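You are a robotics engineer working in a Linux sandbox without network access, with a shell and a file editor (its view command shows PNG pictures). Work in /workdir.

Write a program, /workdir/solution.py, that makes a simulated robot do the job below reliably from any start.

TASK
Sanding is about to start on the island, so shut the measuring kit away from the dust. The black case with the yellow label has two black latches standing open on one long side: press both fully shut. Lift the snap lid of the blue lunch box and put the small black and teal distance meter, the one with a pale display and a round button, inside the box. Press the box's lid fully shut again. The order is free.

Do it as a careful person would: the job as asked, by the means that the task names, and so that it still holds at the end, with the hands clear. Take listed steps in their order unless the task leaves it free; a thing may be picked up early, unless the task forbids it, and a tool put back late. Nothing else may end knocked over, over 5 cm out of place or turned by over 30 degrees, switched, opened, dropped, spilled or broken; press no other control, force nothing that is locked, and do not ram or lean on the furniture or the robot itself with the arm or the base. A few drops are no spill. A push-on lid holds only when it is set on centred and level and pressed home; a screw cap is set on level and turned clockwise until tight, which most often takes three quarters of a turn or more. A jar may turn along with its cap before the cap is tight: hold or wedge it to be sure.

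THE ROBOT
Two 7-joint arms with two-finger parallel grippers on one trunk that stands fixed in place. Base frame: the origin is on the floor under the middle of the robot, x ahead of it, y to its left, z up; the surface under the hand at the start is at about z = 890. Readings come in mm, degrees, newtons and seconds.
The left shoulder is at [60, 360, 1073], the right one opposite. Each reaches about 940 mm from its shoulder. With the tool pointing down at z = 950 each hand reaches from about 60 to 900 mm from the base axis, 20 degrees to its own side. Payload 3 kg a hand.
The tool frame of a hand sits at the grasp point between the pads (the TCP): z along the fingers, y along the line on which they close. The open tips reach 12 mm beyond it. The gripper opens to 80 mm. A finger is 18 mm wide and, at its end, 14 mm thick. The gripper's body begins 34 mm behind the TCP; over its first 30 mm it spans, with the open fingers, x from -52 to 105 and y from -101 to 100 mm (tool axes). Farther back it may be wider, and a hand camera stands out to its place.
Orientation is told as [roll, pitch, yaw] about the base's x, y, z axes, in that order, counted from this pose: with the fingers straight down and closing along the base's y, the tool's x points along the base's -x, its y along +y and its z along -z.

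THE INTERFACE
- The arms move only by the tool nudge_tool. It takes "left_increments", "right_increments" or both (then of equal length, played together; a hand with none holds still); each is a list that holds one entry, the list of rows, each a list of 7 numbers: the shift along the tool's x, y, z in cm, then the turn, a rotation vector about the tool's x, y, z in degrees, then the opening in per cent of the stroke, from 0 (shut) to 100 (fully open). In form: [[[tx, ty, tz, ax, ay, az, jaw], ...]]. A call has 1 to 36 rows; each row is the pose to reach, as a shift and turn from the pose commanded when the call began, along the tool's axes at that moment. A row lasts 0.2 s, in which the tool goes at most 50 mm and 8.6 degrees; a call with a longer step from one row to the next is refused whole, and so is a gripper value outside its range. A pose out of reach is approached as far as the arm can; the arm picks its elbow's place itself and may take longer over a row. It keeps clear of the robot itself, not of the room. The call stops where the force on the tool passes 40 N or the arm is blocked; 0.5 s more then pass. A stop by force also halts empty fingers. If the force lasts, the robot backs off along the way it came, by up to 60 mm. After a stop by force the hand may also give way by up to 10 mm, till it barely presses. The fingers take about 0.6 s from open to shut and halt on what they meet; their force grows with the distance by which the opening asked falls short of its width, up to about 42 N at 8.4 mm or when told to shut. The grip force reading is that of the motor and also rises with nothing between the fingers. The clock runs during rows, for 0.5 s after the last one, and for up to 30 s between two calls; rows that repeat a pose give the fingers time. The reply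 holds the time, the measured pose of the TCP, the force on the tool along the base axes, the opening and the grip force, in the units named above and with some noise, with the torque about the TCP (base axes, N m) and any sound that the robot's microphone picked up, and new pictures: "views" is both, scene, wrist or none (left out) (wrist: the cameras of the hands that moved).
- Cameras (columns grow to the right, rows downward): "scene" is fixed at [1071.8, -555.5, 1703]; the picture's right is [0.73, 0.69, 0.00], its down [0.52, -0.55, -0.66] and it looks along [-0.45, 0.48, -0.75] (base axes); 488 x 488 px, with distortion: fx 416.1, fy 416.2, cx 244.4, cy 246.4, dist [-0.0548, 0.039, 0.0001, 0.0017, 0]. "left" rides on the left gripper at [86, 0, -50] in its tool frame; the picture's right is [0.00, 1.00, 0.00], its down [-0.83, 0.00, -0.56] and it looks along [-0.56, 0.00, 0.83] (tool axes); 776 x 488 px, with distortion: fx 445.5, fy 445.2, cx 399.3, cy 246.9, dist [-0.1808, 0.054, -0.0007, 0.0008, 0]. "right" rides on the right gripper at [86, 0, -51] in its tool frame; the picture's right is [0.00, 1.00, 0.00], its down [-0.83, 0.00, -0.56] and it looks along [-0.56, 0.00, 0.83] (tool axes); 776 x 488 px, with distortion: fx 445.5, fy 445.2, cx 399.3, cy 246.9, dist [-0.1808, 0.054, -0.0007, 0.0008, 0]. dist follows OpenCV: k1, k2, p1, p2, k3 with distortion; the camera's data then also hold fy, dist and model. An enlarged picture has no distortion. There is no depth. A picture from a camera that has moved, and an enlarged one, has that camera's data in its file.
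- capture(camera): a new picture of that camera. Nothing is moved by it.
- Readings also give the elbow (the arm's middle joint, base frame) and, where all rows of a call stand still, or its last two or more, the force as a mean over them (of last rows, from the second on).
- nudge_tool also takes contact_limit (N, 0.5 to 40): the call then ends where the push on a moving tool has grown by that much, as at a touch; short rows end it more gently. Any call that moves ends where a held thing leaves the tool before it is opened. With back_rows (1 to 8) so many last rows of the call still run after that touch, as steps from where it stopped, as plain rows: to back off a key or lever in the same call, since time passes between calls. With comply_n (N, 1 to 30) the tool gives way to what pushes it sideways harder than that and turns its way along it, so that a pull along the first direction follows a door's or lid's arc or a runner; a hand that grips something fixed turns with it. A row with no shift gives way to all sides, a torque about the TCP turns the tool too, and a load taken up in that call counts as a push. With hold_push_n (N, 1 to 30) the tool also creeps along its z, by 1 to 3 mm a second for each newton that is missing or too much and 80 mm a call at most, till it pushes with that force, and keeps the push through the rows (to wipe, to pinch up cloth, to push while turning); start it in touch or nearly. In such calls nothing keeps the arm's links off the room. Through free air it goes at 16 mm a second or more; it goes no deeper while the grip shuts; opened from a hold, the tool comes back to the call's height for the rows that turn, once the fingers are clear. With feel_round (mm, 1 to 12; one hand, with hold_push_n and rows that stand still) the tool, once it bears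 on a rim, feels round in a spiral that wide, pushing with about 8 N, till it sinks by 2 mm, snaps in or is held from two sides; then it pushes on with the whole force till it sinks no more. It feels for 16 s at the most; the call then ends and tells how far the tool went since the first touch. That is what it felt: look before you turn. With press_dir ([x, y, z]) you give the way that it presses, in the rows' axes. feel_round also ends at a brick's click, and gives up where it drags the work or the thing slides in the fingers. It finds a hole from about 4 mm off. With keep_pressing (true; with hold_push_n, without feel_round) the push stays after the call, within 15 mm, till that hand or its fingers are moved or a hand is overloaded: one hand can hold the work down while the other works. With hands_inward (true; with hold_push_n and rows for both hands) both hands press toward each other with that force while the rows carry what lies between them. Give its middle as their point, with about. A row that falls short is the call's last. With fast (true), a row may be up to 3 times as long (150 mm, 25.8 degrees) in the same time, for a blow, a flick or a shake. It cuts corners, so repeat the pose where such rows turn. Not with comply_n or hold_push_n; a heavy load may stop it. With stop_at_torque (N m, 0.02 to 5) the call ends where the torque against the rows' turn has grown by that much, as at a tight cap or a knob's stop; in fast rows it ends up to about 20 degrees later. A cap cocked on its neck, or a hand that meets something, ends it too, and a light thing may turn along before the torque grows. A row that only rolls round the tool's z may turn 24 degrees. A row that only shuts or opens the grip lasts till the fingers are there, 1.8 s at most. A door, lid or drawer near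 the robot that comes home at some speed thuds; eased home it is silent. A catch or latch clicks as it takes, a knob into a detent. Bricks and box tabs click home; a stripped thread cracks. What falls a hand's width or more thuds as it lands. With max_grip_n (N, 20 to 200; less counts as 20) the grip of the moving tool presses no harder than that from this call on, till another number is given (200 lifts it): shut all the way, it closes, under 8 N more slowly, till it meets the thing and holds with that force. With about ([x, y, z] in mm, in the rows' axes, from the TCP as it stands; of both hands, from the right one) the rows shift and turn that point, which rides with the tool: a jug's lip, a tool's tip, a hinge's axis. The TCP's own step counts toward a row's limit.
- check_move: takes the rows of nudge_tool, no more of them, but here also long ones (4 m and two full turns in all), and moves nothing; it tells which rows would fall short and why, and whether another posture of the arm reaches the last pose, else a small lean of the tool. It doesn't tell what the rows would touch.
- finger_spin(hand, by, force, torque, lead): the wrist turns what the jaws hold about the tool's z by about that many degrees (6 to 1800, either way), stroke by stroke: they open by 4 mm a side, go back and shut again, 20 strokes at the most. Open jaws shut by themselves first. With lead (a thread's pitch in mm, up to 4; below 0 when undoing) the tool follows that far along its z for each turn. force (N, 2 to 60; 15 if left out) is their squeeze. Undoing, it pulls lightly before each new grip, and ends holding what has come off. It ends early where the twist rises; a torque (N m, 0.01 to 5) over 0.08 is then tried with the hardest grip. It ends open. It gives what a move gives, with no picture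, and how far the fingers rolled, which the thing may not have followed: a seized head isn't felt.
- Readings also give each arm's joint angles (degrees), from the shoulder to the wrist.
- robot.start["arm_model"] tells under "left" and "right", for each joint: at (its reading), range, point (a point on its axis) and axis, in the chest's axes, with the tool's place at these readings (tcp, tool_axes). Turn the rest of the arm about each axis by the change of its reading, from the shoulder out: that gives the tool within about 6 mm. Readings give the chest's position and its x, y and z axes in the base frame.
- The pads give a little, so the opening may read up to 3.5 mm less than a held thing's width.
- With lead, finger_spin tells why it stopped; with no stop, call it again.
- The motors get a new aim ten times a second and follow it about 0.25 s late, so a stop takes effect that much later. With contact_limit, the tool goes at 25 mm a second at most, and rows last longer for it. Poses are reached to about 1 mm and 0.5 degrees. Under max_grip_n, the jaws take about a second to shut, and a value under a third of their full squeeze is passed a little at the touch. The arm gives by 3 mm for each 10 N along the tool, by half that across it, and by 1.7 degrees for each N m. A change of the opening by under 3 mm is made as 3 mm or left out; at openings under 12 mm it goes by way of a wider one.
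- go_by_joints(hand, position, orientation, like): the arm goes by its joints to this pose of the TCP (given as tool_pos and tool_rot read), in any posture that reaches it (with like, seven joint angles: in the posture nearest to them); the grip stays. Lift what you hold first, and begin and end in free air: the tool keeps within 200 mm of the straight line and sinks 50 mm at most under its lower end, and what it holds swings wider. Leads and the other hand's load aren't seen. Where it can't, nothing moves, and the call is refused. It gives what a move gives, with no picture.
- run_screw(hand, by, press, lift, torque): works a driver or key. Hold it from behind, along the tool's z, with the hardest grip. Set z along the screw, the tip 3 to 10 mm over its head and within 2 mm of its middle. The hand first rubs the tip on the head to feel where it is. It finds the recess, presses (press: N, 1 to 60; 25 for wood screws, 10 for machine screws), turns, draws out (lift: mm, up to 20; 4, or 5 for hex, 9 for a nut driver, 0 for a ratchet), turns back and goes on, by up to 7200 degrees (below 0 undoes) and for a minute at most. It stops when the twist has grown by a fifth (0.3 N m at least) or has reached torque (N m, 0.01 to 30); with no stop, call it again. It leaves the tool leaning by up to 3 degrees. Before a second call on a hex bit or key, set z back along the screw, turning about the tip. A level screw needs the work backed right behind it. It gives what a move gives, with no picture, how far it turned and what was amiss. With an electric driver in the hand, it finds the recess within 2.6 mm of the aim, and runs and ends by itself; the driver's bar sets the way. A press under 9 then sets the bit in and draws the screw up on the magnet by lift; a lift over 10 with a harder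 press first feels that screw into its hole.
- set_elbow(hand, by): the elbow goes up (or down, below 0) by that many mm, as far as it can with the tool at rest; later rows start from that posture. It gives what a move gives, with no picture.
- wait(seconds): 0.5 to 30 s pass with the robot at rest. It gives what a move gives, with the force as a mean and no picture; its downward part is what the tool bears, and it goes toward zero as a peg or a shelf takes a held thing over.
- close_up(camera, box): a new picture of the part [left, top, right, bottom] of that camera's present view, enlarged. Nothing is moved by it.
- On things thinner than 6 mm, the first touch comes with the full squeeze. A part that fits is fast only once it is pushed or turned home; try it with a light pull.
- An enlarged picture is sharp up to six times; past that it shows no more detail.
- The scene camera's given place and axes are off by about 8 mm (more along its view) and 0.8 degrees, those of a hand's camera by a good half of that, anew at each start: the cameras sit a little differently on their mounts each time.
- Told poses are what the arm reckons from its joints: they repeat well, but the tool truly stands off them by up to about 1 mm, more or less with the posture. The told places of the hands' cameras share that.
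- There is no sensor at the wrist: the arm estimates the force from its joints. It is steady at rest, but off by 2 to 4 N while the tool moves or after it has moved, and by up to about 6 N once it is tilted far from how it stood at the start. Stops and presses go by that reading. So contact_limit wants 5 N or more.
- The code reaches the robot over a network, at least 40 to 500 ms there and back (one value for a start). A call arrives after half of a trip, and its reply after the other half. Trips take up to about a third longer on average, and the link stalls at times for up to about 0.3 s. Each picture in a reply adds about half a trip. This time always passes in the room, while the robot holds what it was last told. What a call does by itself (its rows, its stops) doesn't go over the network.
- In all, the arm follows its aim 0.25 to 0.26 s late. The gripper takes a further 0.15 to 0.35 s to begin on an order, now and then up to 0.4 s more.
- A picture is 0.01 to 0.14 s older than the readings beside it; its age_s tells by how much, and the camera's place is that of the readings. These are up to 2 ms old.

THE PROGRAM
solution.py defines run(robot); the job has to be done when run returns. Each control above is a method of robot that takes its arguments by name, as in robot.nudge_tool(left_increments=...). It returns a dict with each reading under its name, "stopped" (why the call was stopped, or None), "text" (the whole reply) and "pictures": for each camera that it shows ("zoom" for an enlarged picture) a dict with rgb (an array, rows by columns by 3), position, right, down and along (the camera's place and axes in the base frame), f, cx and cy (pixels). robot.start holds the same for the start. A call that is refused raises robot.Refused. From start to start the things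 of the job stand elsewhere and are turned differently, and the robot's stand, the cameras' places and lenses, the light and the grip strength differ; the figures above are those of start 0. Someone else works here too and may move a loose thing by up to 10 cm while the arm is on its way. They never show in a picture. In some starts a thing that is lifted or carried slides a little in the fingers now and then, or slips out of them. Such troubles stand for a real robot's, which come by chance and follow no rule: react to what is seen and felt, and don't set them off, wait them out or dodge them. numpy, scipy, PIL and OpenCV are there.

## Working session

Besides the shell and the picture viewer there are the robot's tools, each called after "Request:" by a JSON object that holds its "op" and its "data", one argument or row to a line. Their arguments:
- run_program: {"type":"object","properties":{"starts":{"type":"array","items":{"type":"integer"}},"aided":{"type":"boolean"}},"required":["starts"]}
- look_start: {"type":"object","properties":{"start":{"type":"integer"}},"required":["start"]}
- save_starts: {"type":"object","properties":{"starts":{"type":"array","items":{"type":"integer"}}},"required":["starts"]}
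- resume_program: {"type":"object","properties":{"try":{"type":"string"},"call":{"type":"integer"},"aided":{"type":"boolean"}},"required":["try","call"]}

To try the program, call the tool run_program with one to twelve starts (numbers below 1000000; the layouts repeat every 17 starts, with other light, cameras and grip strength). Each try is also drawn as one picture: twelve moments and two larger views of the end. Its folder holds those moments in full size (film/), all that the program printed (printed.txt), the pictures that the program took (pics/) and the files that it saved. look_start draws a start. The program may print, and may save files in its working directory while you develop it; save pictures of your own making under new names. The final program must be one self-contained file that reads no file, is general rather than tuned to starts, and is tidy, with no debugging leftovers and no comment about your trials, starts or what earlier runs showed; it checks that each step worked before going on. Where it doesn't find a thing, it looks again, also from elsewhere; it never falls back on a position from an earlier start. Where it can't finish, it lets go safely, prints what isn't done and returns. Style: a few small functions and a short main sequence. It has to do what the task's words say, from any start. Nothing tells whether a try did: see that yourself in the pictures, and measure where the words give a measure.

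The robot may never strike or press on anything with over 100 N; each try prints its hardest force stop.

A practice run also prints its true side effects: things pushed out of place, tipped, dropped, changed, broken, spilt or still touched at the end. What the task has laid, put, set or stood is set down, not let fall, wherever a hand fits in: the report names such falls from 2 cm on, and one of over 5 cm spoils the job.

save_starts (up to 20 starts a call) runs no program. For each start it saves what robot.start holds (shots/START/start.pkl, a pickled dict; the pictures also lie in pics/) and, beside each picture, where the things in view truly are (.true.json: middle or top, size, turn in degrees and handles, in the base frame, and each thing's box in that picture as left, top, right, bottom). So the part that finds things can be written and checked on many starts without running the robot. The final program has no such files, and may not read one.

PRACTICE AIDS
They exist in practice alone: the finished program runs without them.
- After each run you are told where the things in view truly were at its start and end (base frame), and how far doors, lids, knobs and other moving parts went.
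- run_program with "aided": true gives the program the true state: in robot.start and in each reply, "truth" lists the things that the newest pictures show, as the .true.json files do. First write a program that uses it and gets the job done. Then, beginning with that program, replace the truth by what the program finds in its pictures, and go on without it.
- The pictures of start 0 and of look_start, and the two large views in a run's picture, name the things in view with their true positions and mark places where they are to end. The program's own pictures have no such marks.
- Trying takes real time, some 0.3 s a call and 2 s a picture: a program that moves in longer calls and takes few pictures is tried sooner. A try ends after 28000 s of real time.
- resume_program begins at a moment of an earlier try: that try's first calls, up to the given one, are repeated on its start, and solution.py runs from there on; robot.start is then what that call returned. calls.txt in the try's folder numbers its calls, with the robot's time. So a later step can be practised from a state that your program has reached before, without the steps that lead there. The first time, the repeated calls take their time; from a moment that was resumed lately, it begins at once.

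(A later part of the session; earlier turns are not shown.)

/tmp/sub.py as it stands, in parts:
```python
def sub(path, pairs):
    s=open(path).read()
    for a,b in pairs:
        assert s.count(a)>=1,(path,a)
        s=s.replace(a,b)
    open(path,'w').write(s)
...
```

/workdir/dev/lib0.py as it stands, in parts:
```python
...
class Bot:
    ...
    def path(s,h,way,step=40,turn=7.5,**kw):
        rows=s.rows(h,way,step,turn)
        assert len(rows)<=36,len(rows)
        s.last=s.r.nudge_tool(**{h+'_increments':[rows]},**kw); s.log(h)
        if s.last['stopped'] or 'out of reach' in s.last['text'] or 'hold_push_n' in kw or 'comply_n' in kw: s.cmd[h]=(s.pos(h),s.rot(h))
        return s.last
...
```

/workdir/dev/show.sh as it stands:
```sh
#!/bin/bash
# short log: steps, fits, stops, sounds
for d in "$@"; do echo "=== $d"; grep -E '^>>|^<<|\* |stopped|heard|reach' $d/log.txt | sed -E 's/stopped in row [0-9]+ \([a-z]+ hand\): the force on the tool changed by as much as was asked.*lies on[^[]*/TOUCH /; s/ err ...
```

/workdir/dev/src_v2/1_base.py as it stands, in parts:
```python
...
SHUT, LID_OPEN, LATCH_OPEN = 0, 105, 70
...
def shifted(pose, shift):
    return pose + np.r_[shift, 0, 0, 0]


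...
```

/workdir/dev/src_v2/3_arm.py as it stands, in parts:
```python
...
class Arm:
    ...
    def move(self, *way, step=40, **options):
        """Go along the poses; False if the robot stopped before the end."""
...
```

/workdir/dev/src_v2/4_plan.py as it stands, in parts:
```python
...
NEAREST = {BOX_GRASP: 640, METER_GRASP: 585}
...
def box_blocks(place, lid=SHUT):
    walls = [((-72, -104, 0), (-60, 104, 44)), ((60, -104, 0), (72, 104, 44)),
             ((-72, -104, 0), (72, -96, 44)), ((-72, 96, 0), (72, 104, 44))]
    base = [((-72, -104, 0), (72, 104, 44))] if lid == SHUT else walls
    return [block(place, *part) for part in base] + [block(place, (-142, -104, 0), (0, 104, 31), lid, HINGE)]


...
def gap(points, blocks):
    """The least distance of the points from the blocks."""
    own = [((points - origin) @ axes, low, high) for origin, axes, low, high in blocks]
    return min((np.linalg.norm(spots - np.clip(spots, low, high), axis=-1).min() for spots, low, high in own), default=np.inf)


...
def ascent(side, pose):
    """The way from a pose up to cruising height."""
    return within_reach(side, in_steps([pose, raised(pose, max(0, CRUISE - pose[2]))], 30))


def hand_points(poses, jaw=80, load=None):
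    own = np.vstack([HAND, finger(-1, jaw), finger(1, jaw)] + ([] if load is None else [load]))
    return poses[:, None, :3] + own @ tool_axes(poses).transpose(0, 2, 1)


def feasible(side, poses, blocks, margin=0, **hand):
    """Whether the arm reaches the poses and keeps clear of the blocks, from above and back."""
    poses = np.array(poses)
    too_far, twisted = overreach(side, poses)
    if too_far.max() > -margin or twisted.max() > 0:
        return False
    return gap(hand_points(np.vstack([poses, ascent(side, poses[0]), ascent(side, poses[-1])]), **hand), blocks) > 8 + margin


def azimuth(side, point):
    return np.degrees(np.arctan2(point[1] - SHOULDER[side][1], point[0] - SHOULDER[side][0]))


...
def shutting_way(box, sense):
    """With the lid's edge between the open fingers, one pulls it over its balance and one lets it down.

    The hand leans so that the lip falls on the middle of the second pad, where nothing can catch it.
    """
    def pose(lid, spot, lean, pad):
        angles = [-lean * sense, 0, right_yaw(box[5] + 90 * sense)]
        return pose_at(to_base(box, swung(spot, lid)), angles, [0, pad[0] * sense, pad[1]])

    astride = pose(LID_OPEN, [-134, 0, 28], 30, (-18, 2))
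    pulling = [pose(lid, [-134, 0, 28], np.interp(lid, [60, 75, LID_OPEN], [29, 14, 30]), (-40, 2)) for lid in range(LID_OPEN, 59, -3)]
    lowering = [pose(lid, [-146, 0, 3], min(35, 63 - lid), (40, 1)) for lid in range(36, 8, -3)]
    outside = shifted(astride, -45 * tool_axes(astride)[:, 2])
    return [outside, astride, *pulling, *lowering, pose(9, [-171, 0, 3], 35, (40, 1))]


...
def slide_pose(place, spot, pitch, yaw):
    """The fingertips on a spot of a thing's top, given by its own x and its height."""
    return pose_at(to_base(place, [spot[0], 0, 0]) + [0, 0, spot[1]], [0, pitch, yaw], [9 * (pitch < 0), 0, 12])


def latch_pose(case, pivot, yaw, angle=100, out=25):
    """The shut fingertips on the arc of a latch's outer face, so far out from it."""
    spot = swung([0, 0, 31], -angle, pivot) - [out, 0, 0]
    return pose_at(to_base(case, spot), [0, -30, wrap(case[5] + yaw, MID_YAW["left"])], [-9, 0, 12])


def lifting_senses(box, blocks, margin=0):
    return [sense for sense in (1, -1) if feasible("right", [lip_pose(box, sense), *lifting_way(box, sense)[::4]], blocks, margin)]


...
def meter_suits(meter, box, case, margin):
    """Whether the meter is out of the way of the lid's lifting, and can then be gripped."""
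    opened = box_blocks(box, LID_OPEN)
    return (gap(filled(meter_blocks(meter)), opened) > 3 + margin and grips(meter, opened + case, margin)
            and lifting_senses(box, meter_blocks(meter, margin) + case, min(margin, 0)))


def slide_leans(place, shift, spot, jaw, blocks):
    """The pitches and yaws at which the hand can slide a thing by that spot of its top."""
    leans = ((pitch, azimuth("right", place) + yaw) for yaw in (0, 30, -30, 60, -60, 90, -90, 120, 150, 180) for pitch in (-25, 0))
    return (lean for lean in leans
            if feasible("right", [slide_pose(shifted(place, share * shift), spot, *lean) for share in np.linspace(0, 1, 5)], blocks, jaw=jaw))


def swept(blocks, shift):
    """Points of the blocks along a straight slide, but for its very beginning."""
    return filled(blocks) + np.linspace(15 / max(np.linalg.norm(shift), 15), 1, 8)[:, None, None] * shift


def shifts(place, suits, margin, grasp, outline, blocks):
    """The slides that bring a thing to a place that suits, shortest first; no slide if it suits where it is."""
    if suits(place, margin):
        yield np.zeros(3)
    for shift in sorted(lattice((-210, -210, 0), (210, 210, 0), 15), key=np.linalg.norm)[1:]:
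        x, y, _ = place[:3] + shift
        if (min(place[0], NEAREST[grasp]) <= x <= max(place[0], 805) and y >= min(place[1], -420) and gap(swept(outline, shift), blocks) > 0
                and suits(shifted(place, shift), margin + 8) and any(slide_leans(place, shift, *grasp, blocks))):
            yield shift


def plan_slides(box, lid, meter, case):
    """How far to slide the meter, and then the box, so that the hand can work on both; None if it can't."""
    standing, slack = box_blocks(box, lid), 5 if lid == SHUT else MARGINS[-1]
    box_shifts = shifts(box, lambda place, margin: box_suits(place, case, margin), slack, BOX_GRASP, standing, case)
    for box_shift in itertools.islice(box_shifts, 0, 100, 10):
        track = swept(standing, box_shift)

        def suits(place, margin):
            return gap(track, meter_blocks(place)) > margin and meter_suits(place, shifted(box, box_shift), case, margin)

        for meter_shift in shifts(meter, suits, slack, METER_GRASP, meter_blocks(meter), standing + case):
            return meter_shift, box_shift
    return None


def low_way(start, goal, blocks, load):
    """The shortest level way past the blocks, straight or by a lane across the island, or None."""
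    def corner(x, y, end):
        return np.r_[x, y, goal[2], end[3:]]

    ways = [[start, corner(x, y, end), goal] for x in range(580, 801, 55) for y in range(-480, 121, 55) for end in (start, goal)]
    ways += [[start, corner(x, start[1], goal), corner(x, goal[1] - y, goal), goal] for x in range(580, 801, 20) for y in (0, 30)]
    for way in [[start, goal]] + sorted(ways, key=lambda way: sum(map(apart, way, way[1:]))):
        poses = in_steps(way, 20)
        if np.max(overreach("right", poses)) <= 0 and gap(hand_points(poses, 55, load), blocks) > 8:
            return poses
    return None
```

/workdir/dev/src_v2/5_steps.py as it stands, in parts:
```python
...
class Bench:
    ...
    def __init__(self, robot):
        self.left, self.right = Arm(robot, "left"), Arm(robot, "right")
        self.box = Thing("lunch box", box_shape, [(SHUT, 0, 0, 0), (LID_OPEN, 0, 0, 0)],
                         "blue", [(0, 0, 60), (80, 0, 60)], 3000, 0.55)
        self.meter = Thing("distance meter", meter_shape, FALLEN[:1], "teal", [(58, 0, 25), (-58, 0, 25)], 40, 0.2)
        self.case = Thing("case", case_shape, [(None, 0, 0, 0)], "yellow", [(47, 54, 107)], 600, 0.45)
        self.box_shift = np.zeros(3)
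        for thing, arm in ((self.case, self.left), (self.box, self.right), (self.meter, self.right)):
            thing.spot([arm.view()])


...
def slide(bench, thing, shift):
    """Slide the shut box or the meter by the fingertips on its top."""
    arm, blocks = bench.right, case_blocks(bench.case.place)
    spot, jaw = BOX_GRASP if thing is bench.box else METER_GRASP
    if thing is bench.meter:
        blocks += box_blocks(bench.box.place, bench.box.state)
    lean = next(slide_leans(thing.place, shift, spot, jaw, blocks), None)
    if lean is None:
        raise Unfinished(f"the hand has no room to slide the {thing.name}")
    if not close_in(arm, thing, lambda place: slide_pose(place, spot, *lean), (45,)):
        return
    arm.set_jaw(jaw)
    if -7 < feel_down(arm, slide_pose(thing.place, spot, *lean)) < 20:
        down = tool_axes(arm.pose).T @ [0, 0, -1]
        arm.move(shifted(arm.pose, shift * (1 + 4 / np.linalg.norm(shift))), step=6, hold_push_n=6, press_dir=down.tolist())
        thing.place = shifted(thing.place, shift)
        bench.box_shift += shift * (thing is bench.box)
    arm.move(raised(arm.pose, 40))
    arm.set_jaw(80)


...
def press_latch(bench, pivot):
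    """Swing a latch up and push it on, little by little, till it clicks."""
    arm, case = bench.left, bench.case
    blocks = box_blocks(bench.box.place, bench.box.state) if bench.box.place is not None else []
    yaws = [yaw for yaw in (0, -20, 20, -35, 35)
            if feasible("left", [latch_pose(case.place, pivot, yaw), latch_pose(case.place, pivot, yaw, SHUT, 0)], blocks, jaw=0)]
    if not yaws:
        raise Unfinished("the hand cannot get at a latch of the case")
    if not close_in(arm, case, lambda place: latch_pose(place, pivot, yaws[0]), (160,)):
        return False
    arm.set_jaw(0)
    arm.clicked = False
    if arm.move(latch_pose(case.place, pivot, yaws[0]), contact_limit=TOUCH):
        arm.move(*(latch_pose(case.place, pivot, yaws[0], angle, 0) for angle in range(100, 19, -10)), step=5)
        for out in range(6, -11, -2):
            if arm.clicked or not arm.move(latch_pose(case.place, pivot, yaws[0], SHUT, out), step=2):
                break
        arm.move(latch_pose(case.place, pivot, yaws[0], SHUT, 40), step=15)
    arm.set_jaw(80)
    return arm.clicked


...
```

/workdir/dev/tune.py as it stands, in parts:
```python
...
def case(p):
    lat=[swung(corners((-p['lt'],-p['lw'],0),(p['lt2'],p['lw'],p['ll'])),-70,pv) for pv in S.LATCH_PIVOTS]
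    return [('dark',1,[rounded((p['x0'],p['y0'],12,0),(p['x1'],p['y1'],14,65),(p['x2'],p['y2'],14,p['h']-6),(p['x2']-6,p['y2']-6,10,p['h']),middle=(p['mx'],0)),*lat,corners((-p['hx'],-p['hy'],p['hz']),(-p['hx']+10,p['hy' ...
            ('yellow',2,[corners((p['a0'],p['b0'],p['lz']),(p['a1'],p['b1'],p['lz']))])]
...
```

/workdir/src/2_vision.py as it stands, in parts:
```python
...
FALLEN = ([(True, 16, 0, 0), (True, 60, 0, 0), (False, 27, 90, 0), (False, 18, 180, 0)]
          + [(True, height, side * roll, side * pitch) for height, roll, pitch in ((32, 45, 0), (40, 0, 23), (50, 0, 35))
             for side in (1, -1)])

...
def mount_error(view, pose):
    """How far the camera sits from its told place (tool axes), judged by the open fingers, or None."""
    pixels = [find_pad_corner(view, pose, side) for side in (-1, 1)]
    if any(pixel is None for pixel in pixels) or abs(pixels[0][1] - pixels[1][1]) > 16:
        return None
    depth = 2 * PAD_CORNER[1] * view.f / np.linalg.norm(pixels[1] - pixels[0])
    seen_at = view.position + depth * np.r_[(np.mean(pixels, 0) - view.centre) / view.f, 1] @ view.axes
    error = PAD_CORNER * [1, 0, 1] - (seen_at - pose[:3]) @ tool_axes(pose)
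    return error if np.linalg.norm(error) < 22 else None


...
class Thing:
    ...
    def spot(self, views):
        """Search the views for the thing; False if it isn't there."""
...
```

View /workdir/dev/m.png

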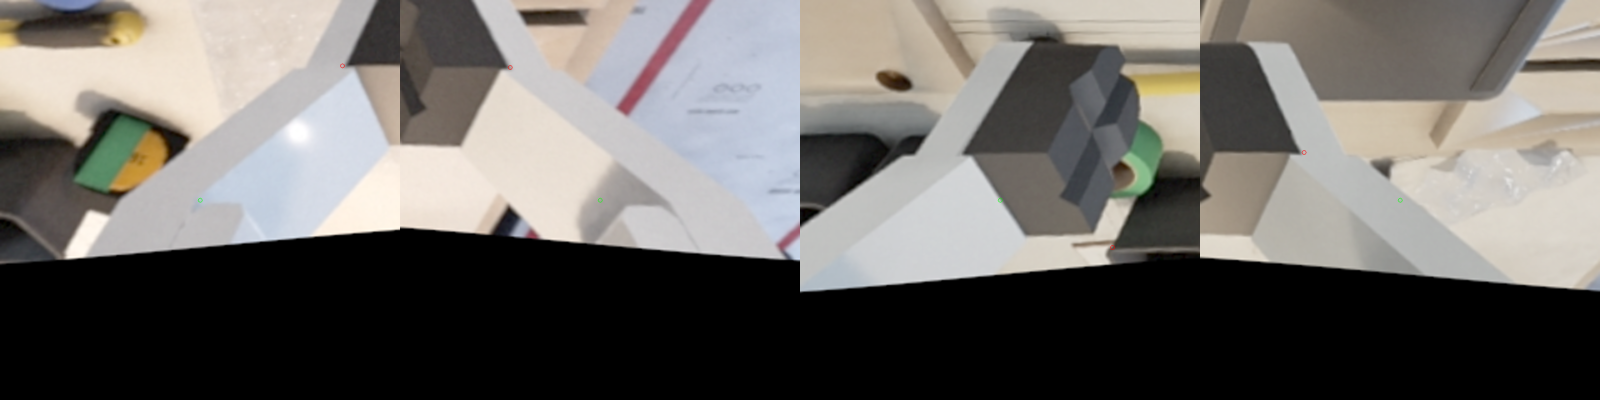

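```bash
cd /workdir && cat > /tmp/ed8.py <<'EOF'
import sys; sys.path.insert(0,'/tmp')
from sub import *
sub('src/2_vision.py',[('np.linalg.norm(error) < 22','np.linalg.norm(error) < 32'),
('''          + [(True, height, side * roll, side * pitch) for height, roll, pitch in ((32, 45, 0), (40, 0, 23), (50, 0, 35))
             for side in (1, -1)])''','''          + [(True, height, side * roll, side * pitch)
             for height, roll, pitch in ((32, 45, 0), (40, 0, 23), (50, 0, 35)) for side in (1, -1)])''')])
sub('src/4_plan.py',[
('''    return min((np.linalg.norm(spots - np.clip(spots, low, high), axis=-1).min() for spots, low, high in own), default=np.inf)''',
'''    gaps = [np.linalg.norm(spots - np.clip(spots, low, high), axis=-1).min() for spots, low, high in own]
    return min(gaps, default=np.inf)'''),
('''    return gap(hand_points(np.vstack([poses, ascent(side, poses[0]), ascent(side, poses[-1])]), **hand), blocks) > 8 + margin''',
'''    whole_way = np.vstack([poses, ascent(side, poses[0]), ascent(side, poses[-1])])
    return gap(hand_points(whole_way, **hand), blocks) > 8 + margin'''),
('''(-40, 2)) for lid in range(LID_OPEN, 59, -3)]''','''(-40, 2))
               for lid in range(LID_OPEN, 59, -3)]'''),
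('''    return [sense for sense in (1, -1) if feasible(''','''    return [sense for sense in (1, -1)
            if feasible('''),
('''    leans = ((pitch, azimuth("right", place) + yaw) for yaw in (0, 30, -30, 60, -60, 90, -90, 120, 150, 180) for pitch in (-25, 0))
    return (lean for lean in leans
            if feasible("right", [slide_pose(shifted(place, share * shift), spot, *lean) for share in np.linspace(0, 1, 5)], blocks, jaw=jaw))''',
'''    track = np.linspace(place, shifted(place, shift), 5)
    for yaw, pitch in itertools.product((0, 30, -30, 60, -60, 90, -90, 120, 150, 180), (-25, 0)):
        lean = pitch, azimuth("right", place) + yaw
        if feasible("right", [slide_pose(passed, spot, *lean) for passed in track], blocks, jaw=jaw):
            yield lean'''),
('''        if (min(place[0], NEAREST[grasp]) <= x <= max(place[0], 805) and y >= min(place[1], -420) and gap(swept(outline, shift), blocks) > 0
                and suits(shifted(place, shift), margin + 8) and any(slide_leans(place, shift, *grasp, blocks))):''',
'''        in_bounds = min(place[0], NEAREST[grasp]) <= x <= max(place[0], 805) and y >= min(place[1], -420)
        if (in_bounds and gap(swept(outline, shift), blocks) > 0 and suits(shifted(place, shift), margin + 8)
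                and any(slide_leans(place, shift, *grasp, blocks))):'''),
('''        track = swept(standing, box_shift)
''','''        track, slid = swept(standing, box_shift), shifted(box, box_shift)
'''),
('meter_suits(place, shifted(box, box_shift), case, margin)','meter_suits(place, slid, case, margin)'),
('''    ways = [[start, corner(x, y, end), goal] for x in range(580, 801, 55) for y in range(-480, 121, 55) for end in (start, goal)]
    ways += [[start, corner(x, start[1], goal), corner(x, goal[1] - y, goal), goal] for x in range(580, 801, 20) for y in (0, 30)]''',
'''    ways = [[start, corner(x, y, end), goal]
            for x in range(580, 801, 55) for y in range(-480, 121, 55) for end in (start, goal)]
    ways += [[start, corner(x, start[1], goal), corner(x, goal[1] - y, goal), goal]
             for x in range(580, 801, 20) for y in (0, 30)]'''),
('''def lifting_senses(''','''def latch_yaws(case, pivot, blocks):
    return [yaw for yaw in (0, -20, 20, -35, 35)
            if feasible("left", [latch_pose(case, pivot, yaw), latch_pose(case, pivot, yaw, SHUT, 0)], blocks, jaw=0)]


def lifting_senses('''),
])
F='src/5_steps.py'
sub(F,[
('''        for thing, arm in ((self.case, self.left), (self.box, self.right), (self.meter, self.right)):
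            thing.spot([arm.view()])
''','''        left_view, right_view = self.left.view(), self.right.view()
        for thing, view in ((self.case, left_view), (self.box, right_view), (self.meter, right_view)):
            thing.spot([view])
'''),
('''        arm.move(shifted(arm.pose, shift * (1 + 4 / np.linalg.norm(shift))), step=6, hold_push_n=6, press_dir=down.tolist())
''','''        goal = shifted(arm.pose, shift * (1 + 4 / np.linalg.norm(shift)))
        arm.move(goal, step=6, hold_push_n=6, press_dir=down.tolist())
'''),
('''    blocks = box_blocks(bench.box.place, bench.box.state) if bench.box.place is not None else []
    yaws = [yaw for yaw in (0, -20, 20, -35, 35)
            if feasible("left", [latch_pose(case.place, pivot, yaw), latch_pose(case.place, pivot, yaw, SHUT, 0)], blocks, jaw=0)]
''','''    yaws = latch_yaws(case.place, pivot, [] if box.place is None else box_blocks(box.place, box.state))
'''),
('    arm, case = bench.left, bench.case\n','    arm, box, case = bench.left, bench.box, bench.case\n'),
])
EOF
python /tmp/ed8.py && awk 'length>120{print FILENAME": "FNR": "length": "$0}' src/*.py; dev/build.sh dev/overlay.py; cd dev; python plan.py | cut -c1-50 | tr '\n' ';'
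```

```text
992 solution.py
0 box [0. 0.] meter [0. 0.] lift [1, -1] fill [1, ;1 box [0. 0.] meter [0. 0.] lift [-1] fill [1, -1];2 box [0. 0.] meter [0. 0.] lift [1, -1] fill [1, ;3 box [0. 0.] meter [0. 0.] lift [1, -1] fill [1, ;4 box [0. 0.] meter [-120.   30.] lift [1, -1] fil;5 box [0. 0.] meter [-15. -15.] lift [1, -1] fill ;6 box [0. 0.] meter [0. 0.] lift [1] fill [-1, 1] ;7 box [0. 0.] meter [0. 0.] lift [1] fill [-1, 1] ;8 box [0. 0.] meter [0. 0.] lift [1, -1] fill [-1,;9 box [0. 0.] meter [0. 0.] lift [1, -1] fill [1, ;10 box [0. 0.] meter [0. 0.] lift [1] fill [1, -1];11 box [0. 0.] meter [-30. -15.] lift [1, -1] fill;12 box [0. 0.] meter [0. 0.] lift [1, -1] fill [1];13 box [0. 0.] meter [0. 0.] lift [1, -1] fill [1];14 box [0. 0.] meter [0. 0.] lift [1, -1] fill [-1;15 box [0. 0.] meter [ 90. -60.] lift [1, -1] fill;16 box [0. 0.] meter [0. 0.] lift [1, -1] fill [1];
```

Request:
{"op": "run_program", "data": {
  "starts": [217,240,219,229,253,235,247,258],
  "aided": true
}}

```text
start 217: the program ran to its end; ended at 227 s after 93 calls; force stops 0; side effects: none; picture: runs/032_start217/film.png
truly, at the start (base frame, mm): laser case left latch middle [673.0, 221.0, 942.0], turned to 70.0 degrees (shut 0.0, open 70.0); laser case right latch middle [673.0, 59.0, 942.0], turned to 70.0 degrees (shut 0.0, open 70.0); lunch box lid middle [774.0, -297.0, 957.0], turned to -0.0 degrees (shut 0.0, open 105.0); distance meter middle [594.0, -53.0, 906.0], turned -68.0 degrees; lunch box middle [775.0, -299.0, 911.0], turned -150.0 degrees; distance meter measure button middle [605.0, -81.0, 926.0], slid to -0.0 (shut 0.0, open 4.0); laser case lid middle [800.0, 140.0, 986.0], turned to -0.0 degrees (shut 0.0, open 105.0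)
truly, at the end (base frame, mm): laser case left latch middle [693.0, 221.0, 956.0], turned to 0.1 degrees (shut 0.0, open 70.0); laser case right latch middle [693.0, 59.0, 956.0], turned to 0.1 degrees (shut 0.0, open 70.0); lunch box lid middle [773.0, -294.0, 957.0], turned to -0.0 degrees (shut 0.0, open 105.0); distance meter middle [771.0, -292.0, 910.0], turned -149.0 degrees; lunch box middle [774.0, -296.0, 911.0], turned -150.0 degrees
truly, parts that move: laser case left latch turns from 0 (shut) to 70 (open) degrees: 70 at the start, 0.1 to 70 on the way, 0.1 at the end; laser case right latch turns from 0 (shut) to 70 (open) degrees: 70 at the start, 0.1 to 70 on the way, 0.1 at the end; lunch box lid turns from 0 (shut) to 105 (open) degrees: -0 at the start, -0 to 105 on the way, -0 at the end; distance meter measure button slides from 0 (shut) to 4 (open) mm: -0 at the start, -0 to -0 on the way, -0 at the end; laser case lid turns from 0 (shut) to 105 (open) degrees: -0 at the start, -0 to -0 on the way, -0 at the end; third gable blank hole mark slides from 0 (shut) to 9 (open) mm: 0 at the start, 0 to 0 on the way, 0 at the end; yellow tape measure hook slides from 0 (shut) to 75 (open) mm: -0 at the start, -0 to -0 on the way, -0 at the end; first island cupboard left door turns from 0 (shut) to 88 (open) degrees: 0 at the start, 0 to 0 on the way, 0 at the end

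start 240: the program ran to its end; ended at 410 s after 132 calls; force stops 0; side effects: none; picture: runs/032_start240/film.png
truly, at the start (base frame, mm): laser case left latch middle [673.0, 171.0, 942.0], turned to 70.0 degrees (shut 0.0, open 70.0); laser case right latch middle [673.0, 9.0, 942.0], turned to 70.0 degrees (shut 0.0, open 70.0); lunch box lid middle [624.0, -409.0, 957.0], turned to -0.0 degrees (shut 0.0, open 105.0); distance meter middle [604.0, -104.0, 906.0], turned 82.0 degrees; lunch box middle [624.0, -412.0, 911.0], turned 174.0 degrees; laser case lid middle [800.0, 90.0, 986.0], turned to -0.0 degrees (shut 0.0, open 105.0); distance meter measure button middle [608.0, -74.0, 926.0], slid to -0.0 (shut 0.0, open 4.0); laser case middle [786.0, 90.0, 922.0], turned -90.0 degrees
truly, at the end (base frame, mm): laser case left latch middle [693.0, 171.0, 956.0], turned to 0.0 degrees (shut 0.0, open 70.0); laser case right latch middle [693.0, 9.0, 956.0], turned to 0.1 degrees (shut 0.0, open 70.0); lunch box lid middle [623.0, -407.0, 957.0], turned to -0.0 degrees (shut 0.0, open 105.0); lunch box middle [622.0, -409.0, 911.0], turned 174.0 degrees
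truly, parts that move: laser case left latch turns from 0 (shut) to 70 (open) degrees: 70 at the start, 0 to 70 on the way, 0 at the end; laser case right latch turns from 0 (shut) to 70 (open) degrees: 70 at the start, 0.1 to 70 on the way, 0.1 at the end; lunch box lid turns from 0 (shut) to 105 (open) degrees: -0 at the start, -0 to 105 on the way, -0 at the end; laser case lid turns from 0 (shut) to 105 (open) degrees: -0 at the start, -0 to -0 on the way, -0 at the end; distance meter measure button slides from 0 (shut) to 4 (open) mm: -0 at the start, -0 to -0 on the way, -0 at the end; third gable blank hole mark slides from 0 (shut) to 9 (open) mm: 0 at the start, 0 to 0 on the way, 0 at the end; first island cupboard left door turns from 0 (shut) to 88 (open) degrees: 0 at the start, 0 to 0 on the way, 0 at the end; second gable blank hole mark slides from 0 (shut) to 9 (open) mm: 0 at the start, 0 to 0 on the way, 0 at the end

start 219: the program ran to its end; ended at 214 s after 91 calls; force stops 0; side effects: none; picture: runs/032_start219/film.png
truly, at the start (base frame, mm): laser case left latch middle [673.0, 171.0, 942.0], turned to 70.0 degrees (shut 0.0, open 70.0); laser case right latch middle [673.0, 9.0, 942.0], turned to 70.0 degrees (shut 0.0, open 70.0); lunch box lid middle [640.0, -332.0, 957.0], turned to -0.0 degrees (shut 0.0, open 105.0); distance meter middle [707.0, -126.0, 906.0], turned 46.0 degrees; lunch box middle [639.0, -330.0, 911.0], turned 23.0 degrees
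truly, at the end (base frame, mm): laser case left latch middle [693.0, 171.0, 956.0], turned to 0.0 degrees (shut 0.0, open 70.0); laser case right latch middle [693.0, 9.0, 956.0], turned to 0.1 degrees (shut 0.0, open 70.0); lunch box lid middle [643.0, -338.0, 957.0], turned to -0.0 degrees (shut 0.0, open 105.0); lunch box middle [642.0, -335.0, 911.0], turned 23.0 degrees
truly, parts that move: laser case left latch turns from 0 (shut) to 70 (open) degrees: 70 at the start, 0 to 70 on the way, 0 at the end; laser case right latch turns from 0 (shut) to 70 (open) degrees: 70 at the start, 0.1 to 70 on the way, 0.1 at the end; lunch box lid turns from 0 (shut) to 105 (open) degrees: -0 at the start, -0 to 105 on the way, -0 at the end; laser case lid turns from 0 (shut) to 105 (open) degrees: -0 at the start, -0 to -0 on the way, -0 at the end; distance meter measure button slides from 0 (shut) to 4 (open) mm: -0 at the start, -0 to -0 on the way, -0 at the end; third gable blank hole mark slides from 0 (shut) to 9 (open) mm: 0 at the start, 0 to 0 on the way, 0 at the end; second gable blank hole mark slides from 0 (shut) to 9 (open) mm: 0 at the start, 0 to 0 on the way, 0 at the end; first gable blank hole mark slides from 0 (shut) to 9 (open) mm: 0 at the start, 0 to 0 on the way, 0 at the end

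start 229: the program ran to its end; ended at 218 s after 80 calls; force stops 0; side effects: none; picture: runs/032_start229/film.png
truly, at the start (base frame, mm): laser case left latch middle [673.0, 221.0, 942.0], turned to 70.0 degrees (shut 0.0, open 70.0); laser case right latch middle [673.0, 59.0, 942.0], turned to 70.0 degrees (shut 0.0, open 70.0); lunch box lid middle [708.0, -380.0, 957.0], turned to -0.0 degrees (shut 0.0, open 105.0); distance meter middle [661.0, -76.0, 906.0], turned -87.0 degrees; lunch box middle [709.0, -377.0, 911.0], turned -15.0 degrees; distance meter measure button middle [663.0, -106.0, 926.0], slid to -0.0 (shut 0.0, open 4.0); laser case lid middle [800.0, 140.0, 986.0], turned to -0.0 degrees (shut 0.0, open 105.0); laser case middle [786.0, 140.0, 922.0], turned -90.0 degrees
truly, at the end (base frame, mm): laser case left latch middle [693.0, 221.0, 956.0], turned to 0.0 degrees (shut 0.0, open 70.0); laser case right latch middle [693.0, 59.0, 956.0], turned to 0.1 degrees (shut 0.0, open 70.0); lunch box lid middle [707.0, -381.0, 957.0], turned to -0.0 degrees (shut 0.0, open 105.0); lunch box middle [708.0, -378.0, 911.0], turned -14.0 degrees
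truly, parts that move: laser case left latch turns from 0 (shut) to 70 (open) degrees: 70 at the start, 0 to 70 on the way, 0 at the end; laser case right latch turns from 0 (shut) to 70 (open) degrees: 70 at the start, 0.1 to 70 on the way, 0.1 at the end; lunch box lid turns from 0 (shut) to 105 (open) degrees: -0 at the start, -0 to 105 on the way, -0 at the end; distance meter measure button slides from 0 (shut) to 4 (open) mm: -0 at the start, -0 to -0 on the way, -0 at the end; laser case lid turns from 0 (shut) to 105 (open) degrees: -0 at the start, -0 to -0 on the way, -0 at the end; third gable blank hole mark slides from 0 (shut) to 9 (open) mm: 0 at the start, 0 to 0 on the way, 0 at the end; yellow tape measure hook slides from 0 (shut) to 75 (open) mm: -0 at the start, -0 to -0 on the way, -0 at the end; second gable blank hole mark slides from 0 (shut) to 9 (open) mm: 0 at the start, 0 to 0 on the way, 0 at the end

start 253: the program ran to its end; ended at 225 s after 91 calls; force stops 0; side effects: none; picture: runs/032_start253/film.png
truly, at the start (base frame, mm): laser case left latch middle [673.0, 171.0, 942.0], turned to 70.0 degrees (shut 0.0, open 70.0); laser case right latch middle [673.0, 9.0, 942.0], turned to 70.0 degrees (shut 0.0, open 70.0); lunch box lid middle [640.0, -332.0, 957.0], turned to -0.0 degrees (shut 0.0, open 105.0); distance meter middle [707.0, -126.0, 906.0], turned 46.0 degrees; lunch box middle [639.0, -330.0, 911.0], turned 23.0 degrees; laser case lid middle [800.0, 90.0, 986.0], turned to -0.0 degrees (shut 0.0, open 105.0)
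truly, at the end (base frame, mm): laser case left latch middle [693.0, 171.0, 956.0], turned to 0.0 degrees (shut 0.0, open 70.0); laser case right latch middle [693.0, 9.0, 956.0], turned to 0.1 degrees (shut 0.0, open 70.0); lunch box lid middle [640.0, -331.0, 957.0], turned to -0.0 degrees (shut 0.0, open 105.0); lunch box middle [639.0, -329.0, 911.0], turned 23.0 degrees
truly, parts that move: laser case left latch turns from 0 (shut) to 70 (open) degrees: 70 at the start, 0 to 70 on the way, 0 at the end; laser case right latch turns from 0 (shut) to 70 (open) degrees: 70 at the start, 0.1 to 70 on the way, 0.1 at the end; lunch box lid turns from 0 (shut) to 105 (open) degrees: -0 at the start, -0 to 105 on the way, -0 at the end; laser case lid turns from 0 (shut) to 105 (open) degrees: -0 at the start, -0 to -0 on the way, -0 at the end; distance meter measure button slides from 0 (shut) to 4 (open) mm: -0 at the start, -0 to -0 on the way, -0 at the end; third gable blank hole mark slides from 0 (shut) to 9 (open) mm: 0 at the start, 0 to 0 on the way, 0 at the end; second gable blank hole mark slides from 0 (shut) to 9 (open) mm: 0 at the start, 0 to 0 on the way, 0 at the end

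start 235: the program ran to its end; ended at 204 s after 79 calls; force stops 0; side effects: none; picture: runs/032_start235/film.png
truly, at the start (base frame, mm): laser case left latch middle [673.0, 221.0, 942.0], turned to 70.0 degrees (shut 0.0, open 70.0); laser case right latch middle [673.0, 59.0, 942.0], turned to 70.0 degrees (shut 0.0, open 70.0); lunch box lid middle [788.0, -394.0, 957.0], turned to -0.0 degrees (shut 0.0, open 105.0); distance meter middle [758.0, -112.0, 906.0], turned 52.0 degrees; lunch box middle [788.0, -391.0, 911.0], turned -5.0 degrees; laser case lid middle [800.0, 140.0, 986.0], turned to -0.0 degrees (shut 0.0, open 105.0); distance meter measure button middle [776.0, -88.0, 926.0], slid to -0.0 (shut 0.0, open 4.0); laser case middle [786.0, 140.0, 922.0], turned -90.0 degrees
truly, at the end (base frame, mm): laser case left latch middle [693.0, 221.0, 956.0], turned to 0.0 degrees (shut 0.0, open 70.0); laser case right latch middle [693.0, 59.0, 956.0], turned to 0.1 degrees (shut 0.0, open 70.0); lunch box lid middle [790.0, -394.0, 957.0], turned to -0.0 degrees (shut 0.0, open 105.0); lunch box middle [790.0, -392.0, 911.0], turned -4.0 degrees
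truly, parts that move: laser case left latch turns from 0 (shut) to 70 (open) degrees: 70 at the start, 0 to 70 on the way, 0 at the end; laser case right latch turns from 0 (shut) to 70 (open) degrees: 70 at the start, 0.1 to 70 on the way, 0.1 at the end; lunch box lid turns from 0 (shut) to 105 (open) degrees: -0 at the start, -0 to 105 on the way, -0 at the end; laser case lid turns from 0 (shut) to 105 (open) degrees: -0 at the start, -0 to -0 on the way, -0 at the end; distance meter measure button slides from 0 (shut) to 4 (open) mm: -0 at the start, -0 to -0 on the way, -0 at the end; third gable blank hole mark slides from 0 (shut) to 9 (open) mm: 0 at the start, 0 to 0 on the way, 0 at the end; yellow tape measure hook slides from 0 (shut) to 75 (open) mm: -0 at the start, -0 to -0 on the way, -0 at the end; second gable blank hole mark slides from 0 (shut) to 9 (open) mm: 0 at the start, 0 to 0 on the way, 0 at the end

start 247: the program ran to its end; ended at 226 s after 78 calls; force stops 0; side effects: none; picture: runs/032_start247/film.png
truly, at the start (base frame, mm): laser case left latch middle [673.0, 221.0, 942.0], turned to 70.0 degrees (shut 0.0, open 70.0); laser case right latch middle [673.0, 59.0, 942.0], turned to 70.0 degrees (shut 0.0, open 70.0); lunch box lid middle [785.0, -267.0, 957.0], turned to -0.0 degrees (shut 0.0, open 105.0); distance meter middle [547.0, 106.0, 906.0], turned -13.0 degrees; lunch box middle [788.0, -267.0, 911.0], turned -80.0 degrees; distance meter measure button middle [576.0, 99.0, 926.0], slid to -0.0 (shut 0.0, open 4.0)
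truly, at the end (base frame, mm): laser case left latch middle [693.0, 221.0, 956.0], turned to 0.0 degrees (shut 0.0, open 70.0); laser case right latch middle [693.0, 59.0, 956.0], turned to 0.1 degrees (shut 0.0, open 70.0); lunch box lid middle [787.0, -266.0, 957.0], turned to -0.0 degrees (shut 0.0, open 105.0); distance meter middle [784.0, -267.0, 910.0], turned 97.0 degrees; lunch box middle [789.0, -266.0, 911.0], turned -81.0 degrees
truly, parts that move: laser case left latch turns from 0 (shut) to 70 (open) degrees: 70 at the start, 0 to 70 on the way, 0 at the end; laser case right latch turns from 0 (shut) to 70 (open) degrees: 70 at the start, 0.1 to 70 on the way, 0.1 at the end; lunch box lid turns from 0 (shut) to 105 (open) degrees: -0 at the start, -0 to 105 on the way, -0 at the end; distance meter measure button slides from 0 (shut) to 4 (open) mm: -0 at the start, -0 to -0 on the way, -0 at the end; laser case lid turns from 0 (shut) to 105 (open) degrees: -0 at the start, -0 to -0 on the way, -0 at the end; third gable blank hole mark slides from 0 (shut) to 9 (open) mm: 0 at the start, 0 to 0 on the way, 0 at the end; yellow tape measure hook slides from 0 (shut) to 75 (open) mm: -0 at the start, -0 to -0 on the way, -0 at the end; second gable blank hole mark slides from 0 (shut) to 9 (open) mm: 0 at the start, 0 to 0 on the way, 0 at the end

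start 258: the program ran to its end; ended at 206 s after 78 calls; force stops 0; side effects: none; picture: runs/032_start258/film.png
truly, at the start (base frame, mm): laser case left latch middle [673.0, 221.0, 942.0], turned to 70.0 degrees (shut 0.0, open 70.0); laser case right latch middle [673.0, 59.0, 942.0], turned to 70.0 degrees (shut 0.0, open 70.0); lunch box lid middle [776.0, -341.0, 957.0], turned to -0.0 degrees (shut 0.0, open 105.0); distance meter middle [592.0, -226.0, 906.0], turned 165.0 degrees; lunch box middle [779.0, -341.0, 911.0], turned -97.0 degrees; distance meter measure button middle [563.0, -218.0, 926.0], slid to -0.0 (shut 0.0, open 4.0); laser case lid middle [800.0, 140.0, 986.0], turned to -0.0 degrees (shut 0.0, open 105.0); laser case middle [786.0, 140.0, 922.0], turned -90.0 degrees; cup hinge middle [803.0, -532.0, 902.0], turned 174.0 degrees
truly, at the end (base frame, mm): laser case left latch middle [693.0, 221.0, 956.0], turned to 0.0 degrees (shut 0.0, open 70.0); laser case right latch middle [693.0, 59.0, 956.0], turned to 0.1 degrees (shut 0.0, open 70.0); lunch box lid middle [777.0, -341.0, 957.0], turned to -0.0 degrees (shut 0.0, open 105.0); lunch box middle [779.0, -341.0, 911.0], turned -96.0 degrees
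truly, parts that move: laser case left latch turns from 0 (shut) to 70 (open) degrees: 70 at the start, 0 to 70 on the way, 0 at the end; laser case right latch turns from 0 (shut) to 70 (open) degrees: 70 at the start, 0.1 to 70 on the way, 0.1 at the end; lunch box lid turns from 0 (shut) to 105 (open) degrees: -0 at the start, -0 to 105 on the way, -0 at the end; distance meter measure button slides from 0 (shut) to 4 (open) mm: -0 at the start, -0 to -0 on the way, -0 at the end; laser case lid turns from 0 (shut) to 105 (open) degrees: -0 at the start, -0 to -0 on the way, -0 at the end; third gable blank hole mark slides from 0 (shut) to 9 (open) mm: 0 at the start, 0 to 0 on the way, 0 at the end; yellow tape measure hook slides from 0 (shut) to 75 (open) mm: -0 at the start, -0 to -0 on the way, -0 at the end; first island cupboard left door turns from 0 (shut) to 88 (open) degrees: 0 at the start, 0 to 0 on the way, 0 at the end
```

```bash
cd /workdir && python dev/res.py '032_*' | paste - -; W=160 dev/show.sh runs/032_start240 | sed -n '/put_meter_in/,/shut_lid/p' | sed -E 's/, 0\.0, 0\.0,/,/' | grep -v "box True" | head -50; grep -h "case True" runs/032_start217/log.txt | cut -c1-130
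```

```text
032_start217 L P !confirm:v11 P S r T T	      meter in box [-5. -1.] 910.0 0 maxF 4.0
032_start219 SL L P S r T T	      meter in box [-7.  3.] 910.0 0 maxF 7.0
032_start229 L P S r T T	      meter in box [-5. -0.] 910.0 0 maxF 4.0
032_start235 L P S r T T	      meter in box [-7. -0.] 910.0 0 maxF 5.0
032_start240 L P SLIP P SLIP P !confirm:v23 P S r T T	      meter in box [-6.  0.] 910.0 0 maxF 3.0
032_start247 L P S r T T	      meter in box [-5. -0.] 910.0 0 maxF 4.0
032_start253 SL L P S r T T	      meter in box [-7.  1.] 910.0 0 maxF 7.0
032_start258 L P S r T T	      meter in box [-5.  2.] 910.0 0 maxF 3.0
>> put_meter_in []
   * confirm v10 meter True [603.3, -105.3, 906.0, 82.8] True ERR [-1.4, 0.5, 0.8] [(26.2, 0.55, '16/0/0')]
   * confirm v11 meter True [604.0, -104.1, 906.0, 82.2] True ERR [-0.1, -0.0, 0.2] [(23.5, 0.5, '16/0/0')]
t 76.3 r n 18 aim [623.3, -386.1, 972.0, -6.3] F [-0.4, -0.4, -0.5] w 26.0 0.0  stopped in row 9 (right hand): the held thing left the tool; the comma
   * spot v13 meter True [619.2, -183.4, 906.0, 39.0] True ERR [-2.9, -0.7, 0.0] [(24.6, 0.43, '16/0/0'), (24.5, 0.43, '16/0/0'), (18.8, 0.34, '40/0/-
   * spot v14 meter True [620.0, -183.0, 906.0, 38.6] True ERR [-2.0, -1.0, -0.4] [(55.7, 0.51, '16/0/0'), (55.7, 0.51, '16/0/0'), (55.6, 0.51, '16/0/
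   * spot v15 meter True [619.7, -182.4, 906.0, 39.6] True ERR [-1.9, -0.2, 0.6] [(77.9, 0.48, '16/0/0'), (77.8, 0.48, '16/0/0'), (77.8, 0.48, '16/0/0
>> put_meter_in []
   * confirm v16 meter True [620.2, -182.5, 906.0, 38.4] True ERR [-1.5, -0.7, -0.6] [(22.8, 0.47, '16/0/0')]
   * confirm v17 meter True [622.4, -180.7, 906.0, 38.4] True ERR [1.2, -0.7, -0.6] [(24.8, 0.52, '16/0/0')]
t 156.8 r n 14 aim [623.3, -386.0, 972.0, -6.4] F [0.3, -1.0, -0.4] w 0.0 24.1  stopped in row 10 (right hand): the held thing left the tool; the comm
   * spot v19 meter True [623.5, -275.6, 906.0, 29.4] True ERR [-2.9, -0.2, 0.4] [(20.7, 0.39, '16/0/0'), (20.6, 0.39, '16/0/0'), (20.6, 0.39, '16/0/0
   * spot v20 meter True [624.6, -276.1, 906.0, 28.9] True ERR [-2.2, -1.2, -0.1] [(50.5, 0.48, '16/0/0'), (50.3, 0.48, '16/0/0'), (50.1, 0.48, '16/0/
   * spot v21 meter True [624.3, -275.2, 906.0, 30.3] True ERR [-2.1, -0.2, 1.3] [(71.5, 0.46, '16/0/0'), (71.5, 0.46, '16/0/0'), (71.0, 0.46, '16/0/0
>> put_meter_in []
   * confirm v22 meter True [624.1, -275.3, 906.0, 28.9] True ERR [-2.3, -0.2, -0.1] [(20.3, 0.42, '16/0/0')]
   * confirm v23 meter False [624.1, -275.3, 906.0, 28.9] True ERR [-75.6, -8.7, -0.1] [(8.9, 0.31, '16/0/0')]
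<< close_in False
   * spot v25 meter True [684.2, -231.3, 906.0, 29.4] True ERR [-1.7, 0.6, 0.4] [(19.9, 0.41, '16/0/0'), (19.9, 0.41, '16/0/0'), (16.8, 0.33, '60/0/0'
   * spot v26 meter True [684.7, -232.1, 906.0, 29.1] True ERR [-1.7, -0.3, 0.1] [(50.0, 0.49, '16/0/0'), (49.8, 0.49, '16/0/0'), (49.5, 0.49, '16/0/0
   * spot v27 meter True [684.7, -231.7, 906.0, 29.1] True ERR [-1.5, 0.0, 0.1] [(72.2, 0.47, '16/0/0'), (72.1, 0.47, '16/0/0'), (72.1, 0.47, '16/0/0'
>> put_meter_in []
   * confirm v28 meter True [684.9, -231.6, 906.0, 29.0] True ERR [-1.3, 0.0, -0.1] [(21.6, 0.45, '16/0/0')]
   * confirm v29 meter True [685.5, -231.7, 906.0, 28.8] True ERR [-0.8, -0.4, -0.2] [(26.2, 0.54, '16/0/0')]
t 297.0 r n 9 aim [621.0, -404.1, 908.0, -0.1, -0.2, -6.5] F [0.2, 0.3, 0.7] w 54.9 35.3 {'contact_limit': 6} stopped in row 6 (right hand): the force on the to
   * spot v31 meter True [621.8, -404.9, 906.0, -5.4] True ERR [-1.1, -1.0, 0.6] [(27.5, 0.5, '16/0/0'), (27.5, 0.5, '16/0/0'), (27.5, 0.5, '16/0/0')]
>> shut_lid []
   * spot v2 case True [691.5, 139.2, 890.0, 0.0, 0.0, 0.3] None ERR [-0.5, -0.8, 0.3] [(59.9, 0.8, None), (12.6, 0.19, None), (4.
   * spot v3 case True [691.9, 139.7, 890.0, 0.0, 0.0, -0.0] None ERR [-0.1, -0.3, 0.0] [(63.5, 0.79, None), (63.5, 0.79, None), (
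   * spot v23 case True [692.2, 139.5, 890.0, 0.0, 0.0, -0.1] None ERR [0.2, -0.5, -0.2] [(64.1, 0.8, None), (64.0, 0.8, None), (5
   * confirm v24 case True [690.7, 139.5, 890.0, 0.0, 0.0, 0.8] None ERR [-1.3, -0.5, 0.8] [(57.1, 0.78, None)]
   * spot v25 case True [691.8, 140.0, 890.0, 0.0, 0.0, -0.3] None ERR [-1.2, 0.0, -0.3] [(63.7, 0.8, None), (63.7, 0.79, None), (
   * confirm v26 case True [690.8, 140.5, 890.0, 0.0, 0.0, -0.3] None ERR [-2.2, 0.5, -0.3] [(58.7, 0.8, None)]
   * spot v27 case True [691.7, 139.5, 890.0, 0.0, 0.0, 0.2] None ERR [-1.3, -0.5, 0.2] [(65.6, 0.82, None), (65.4, 0.81, None), (
```

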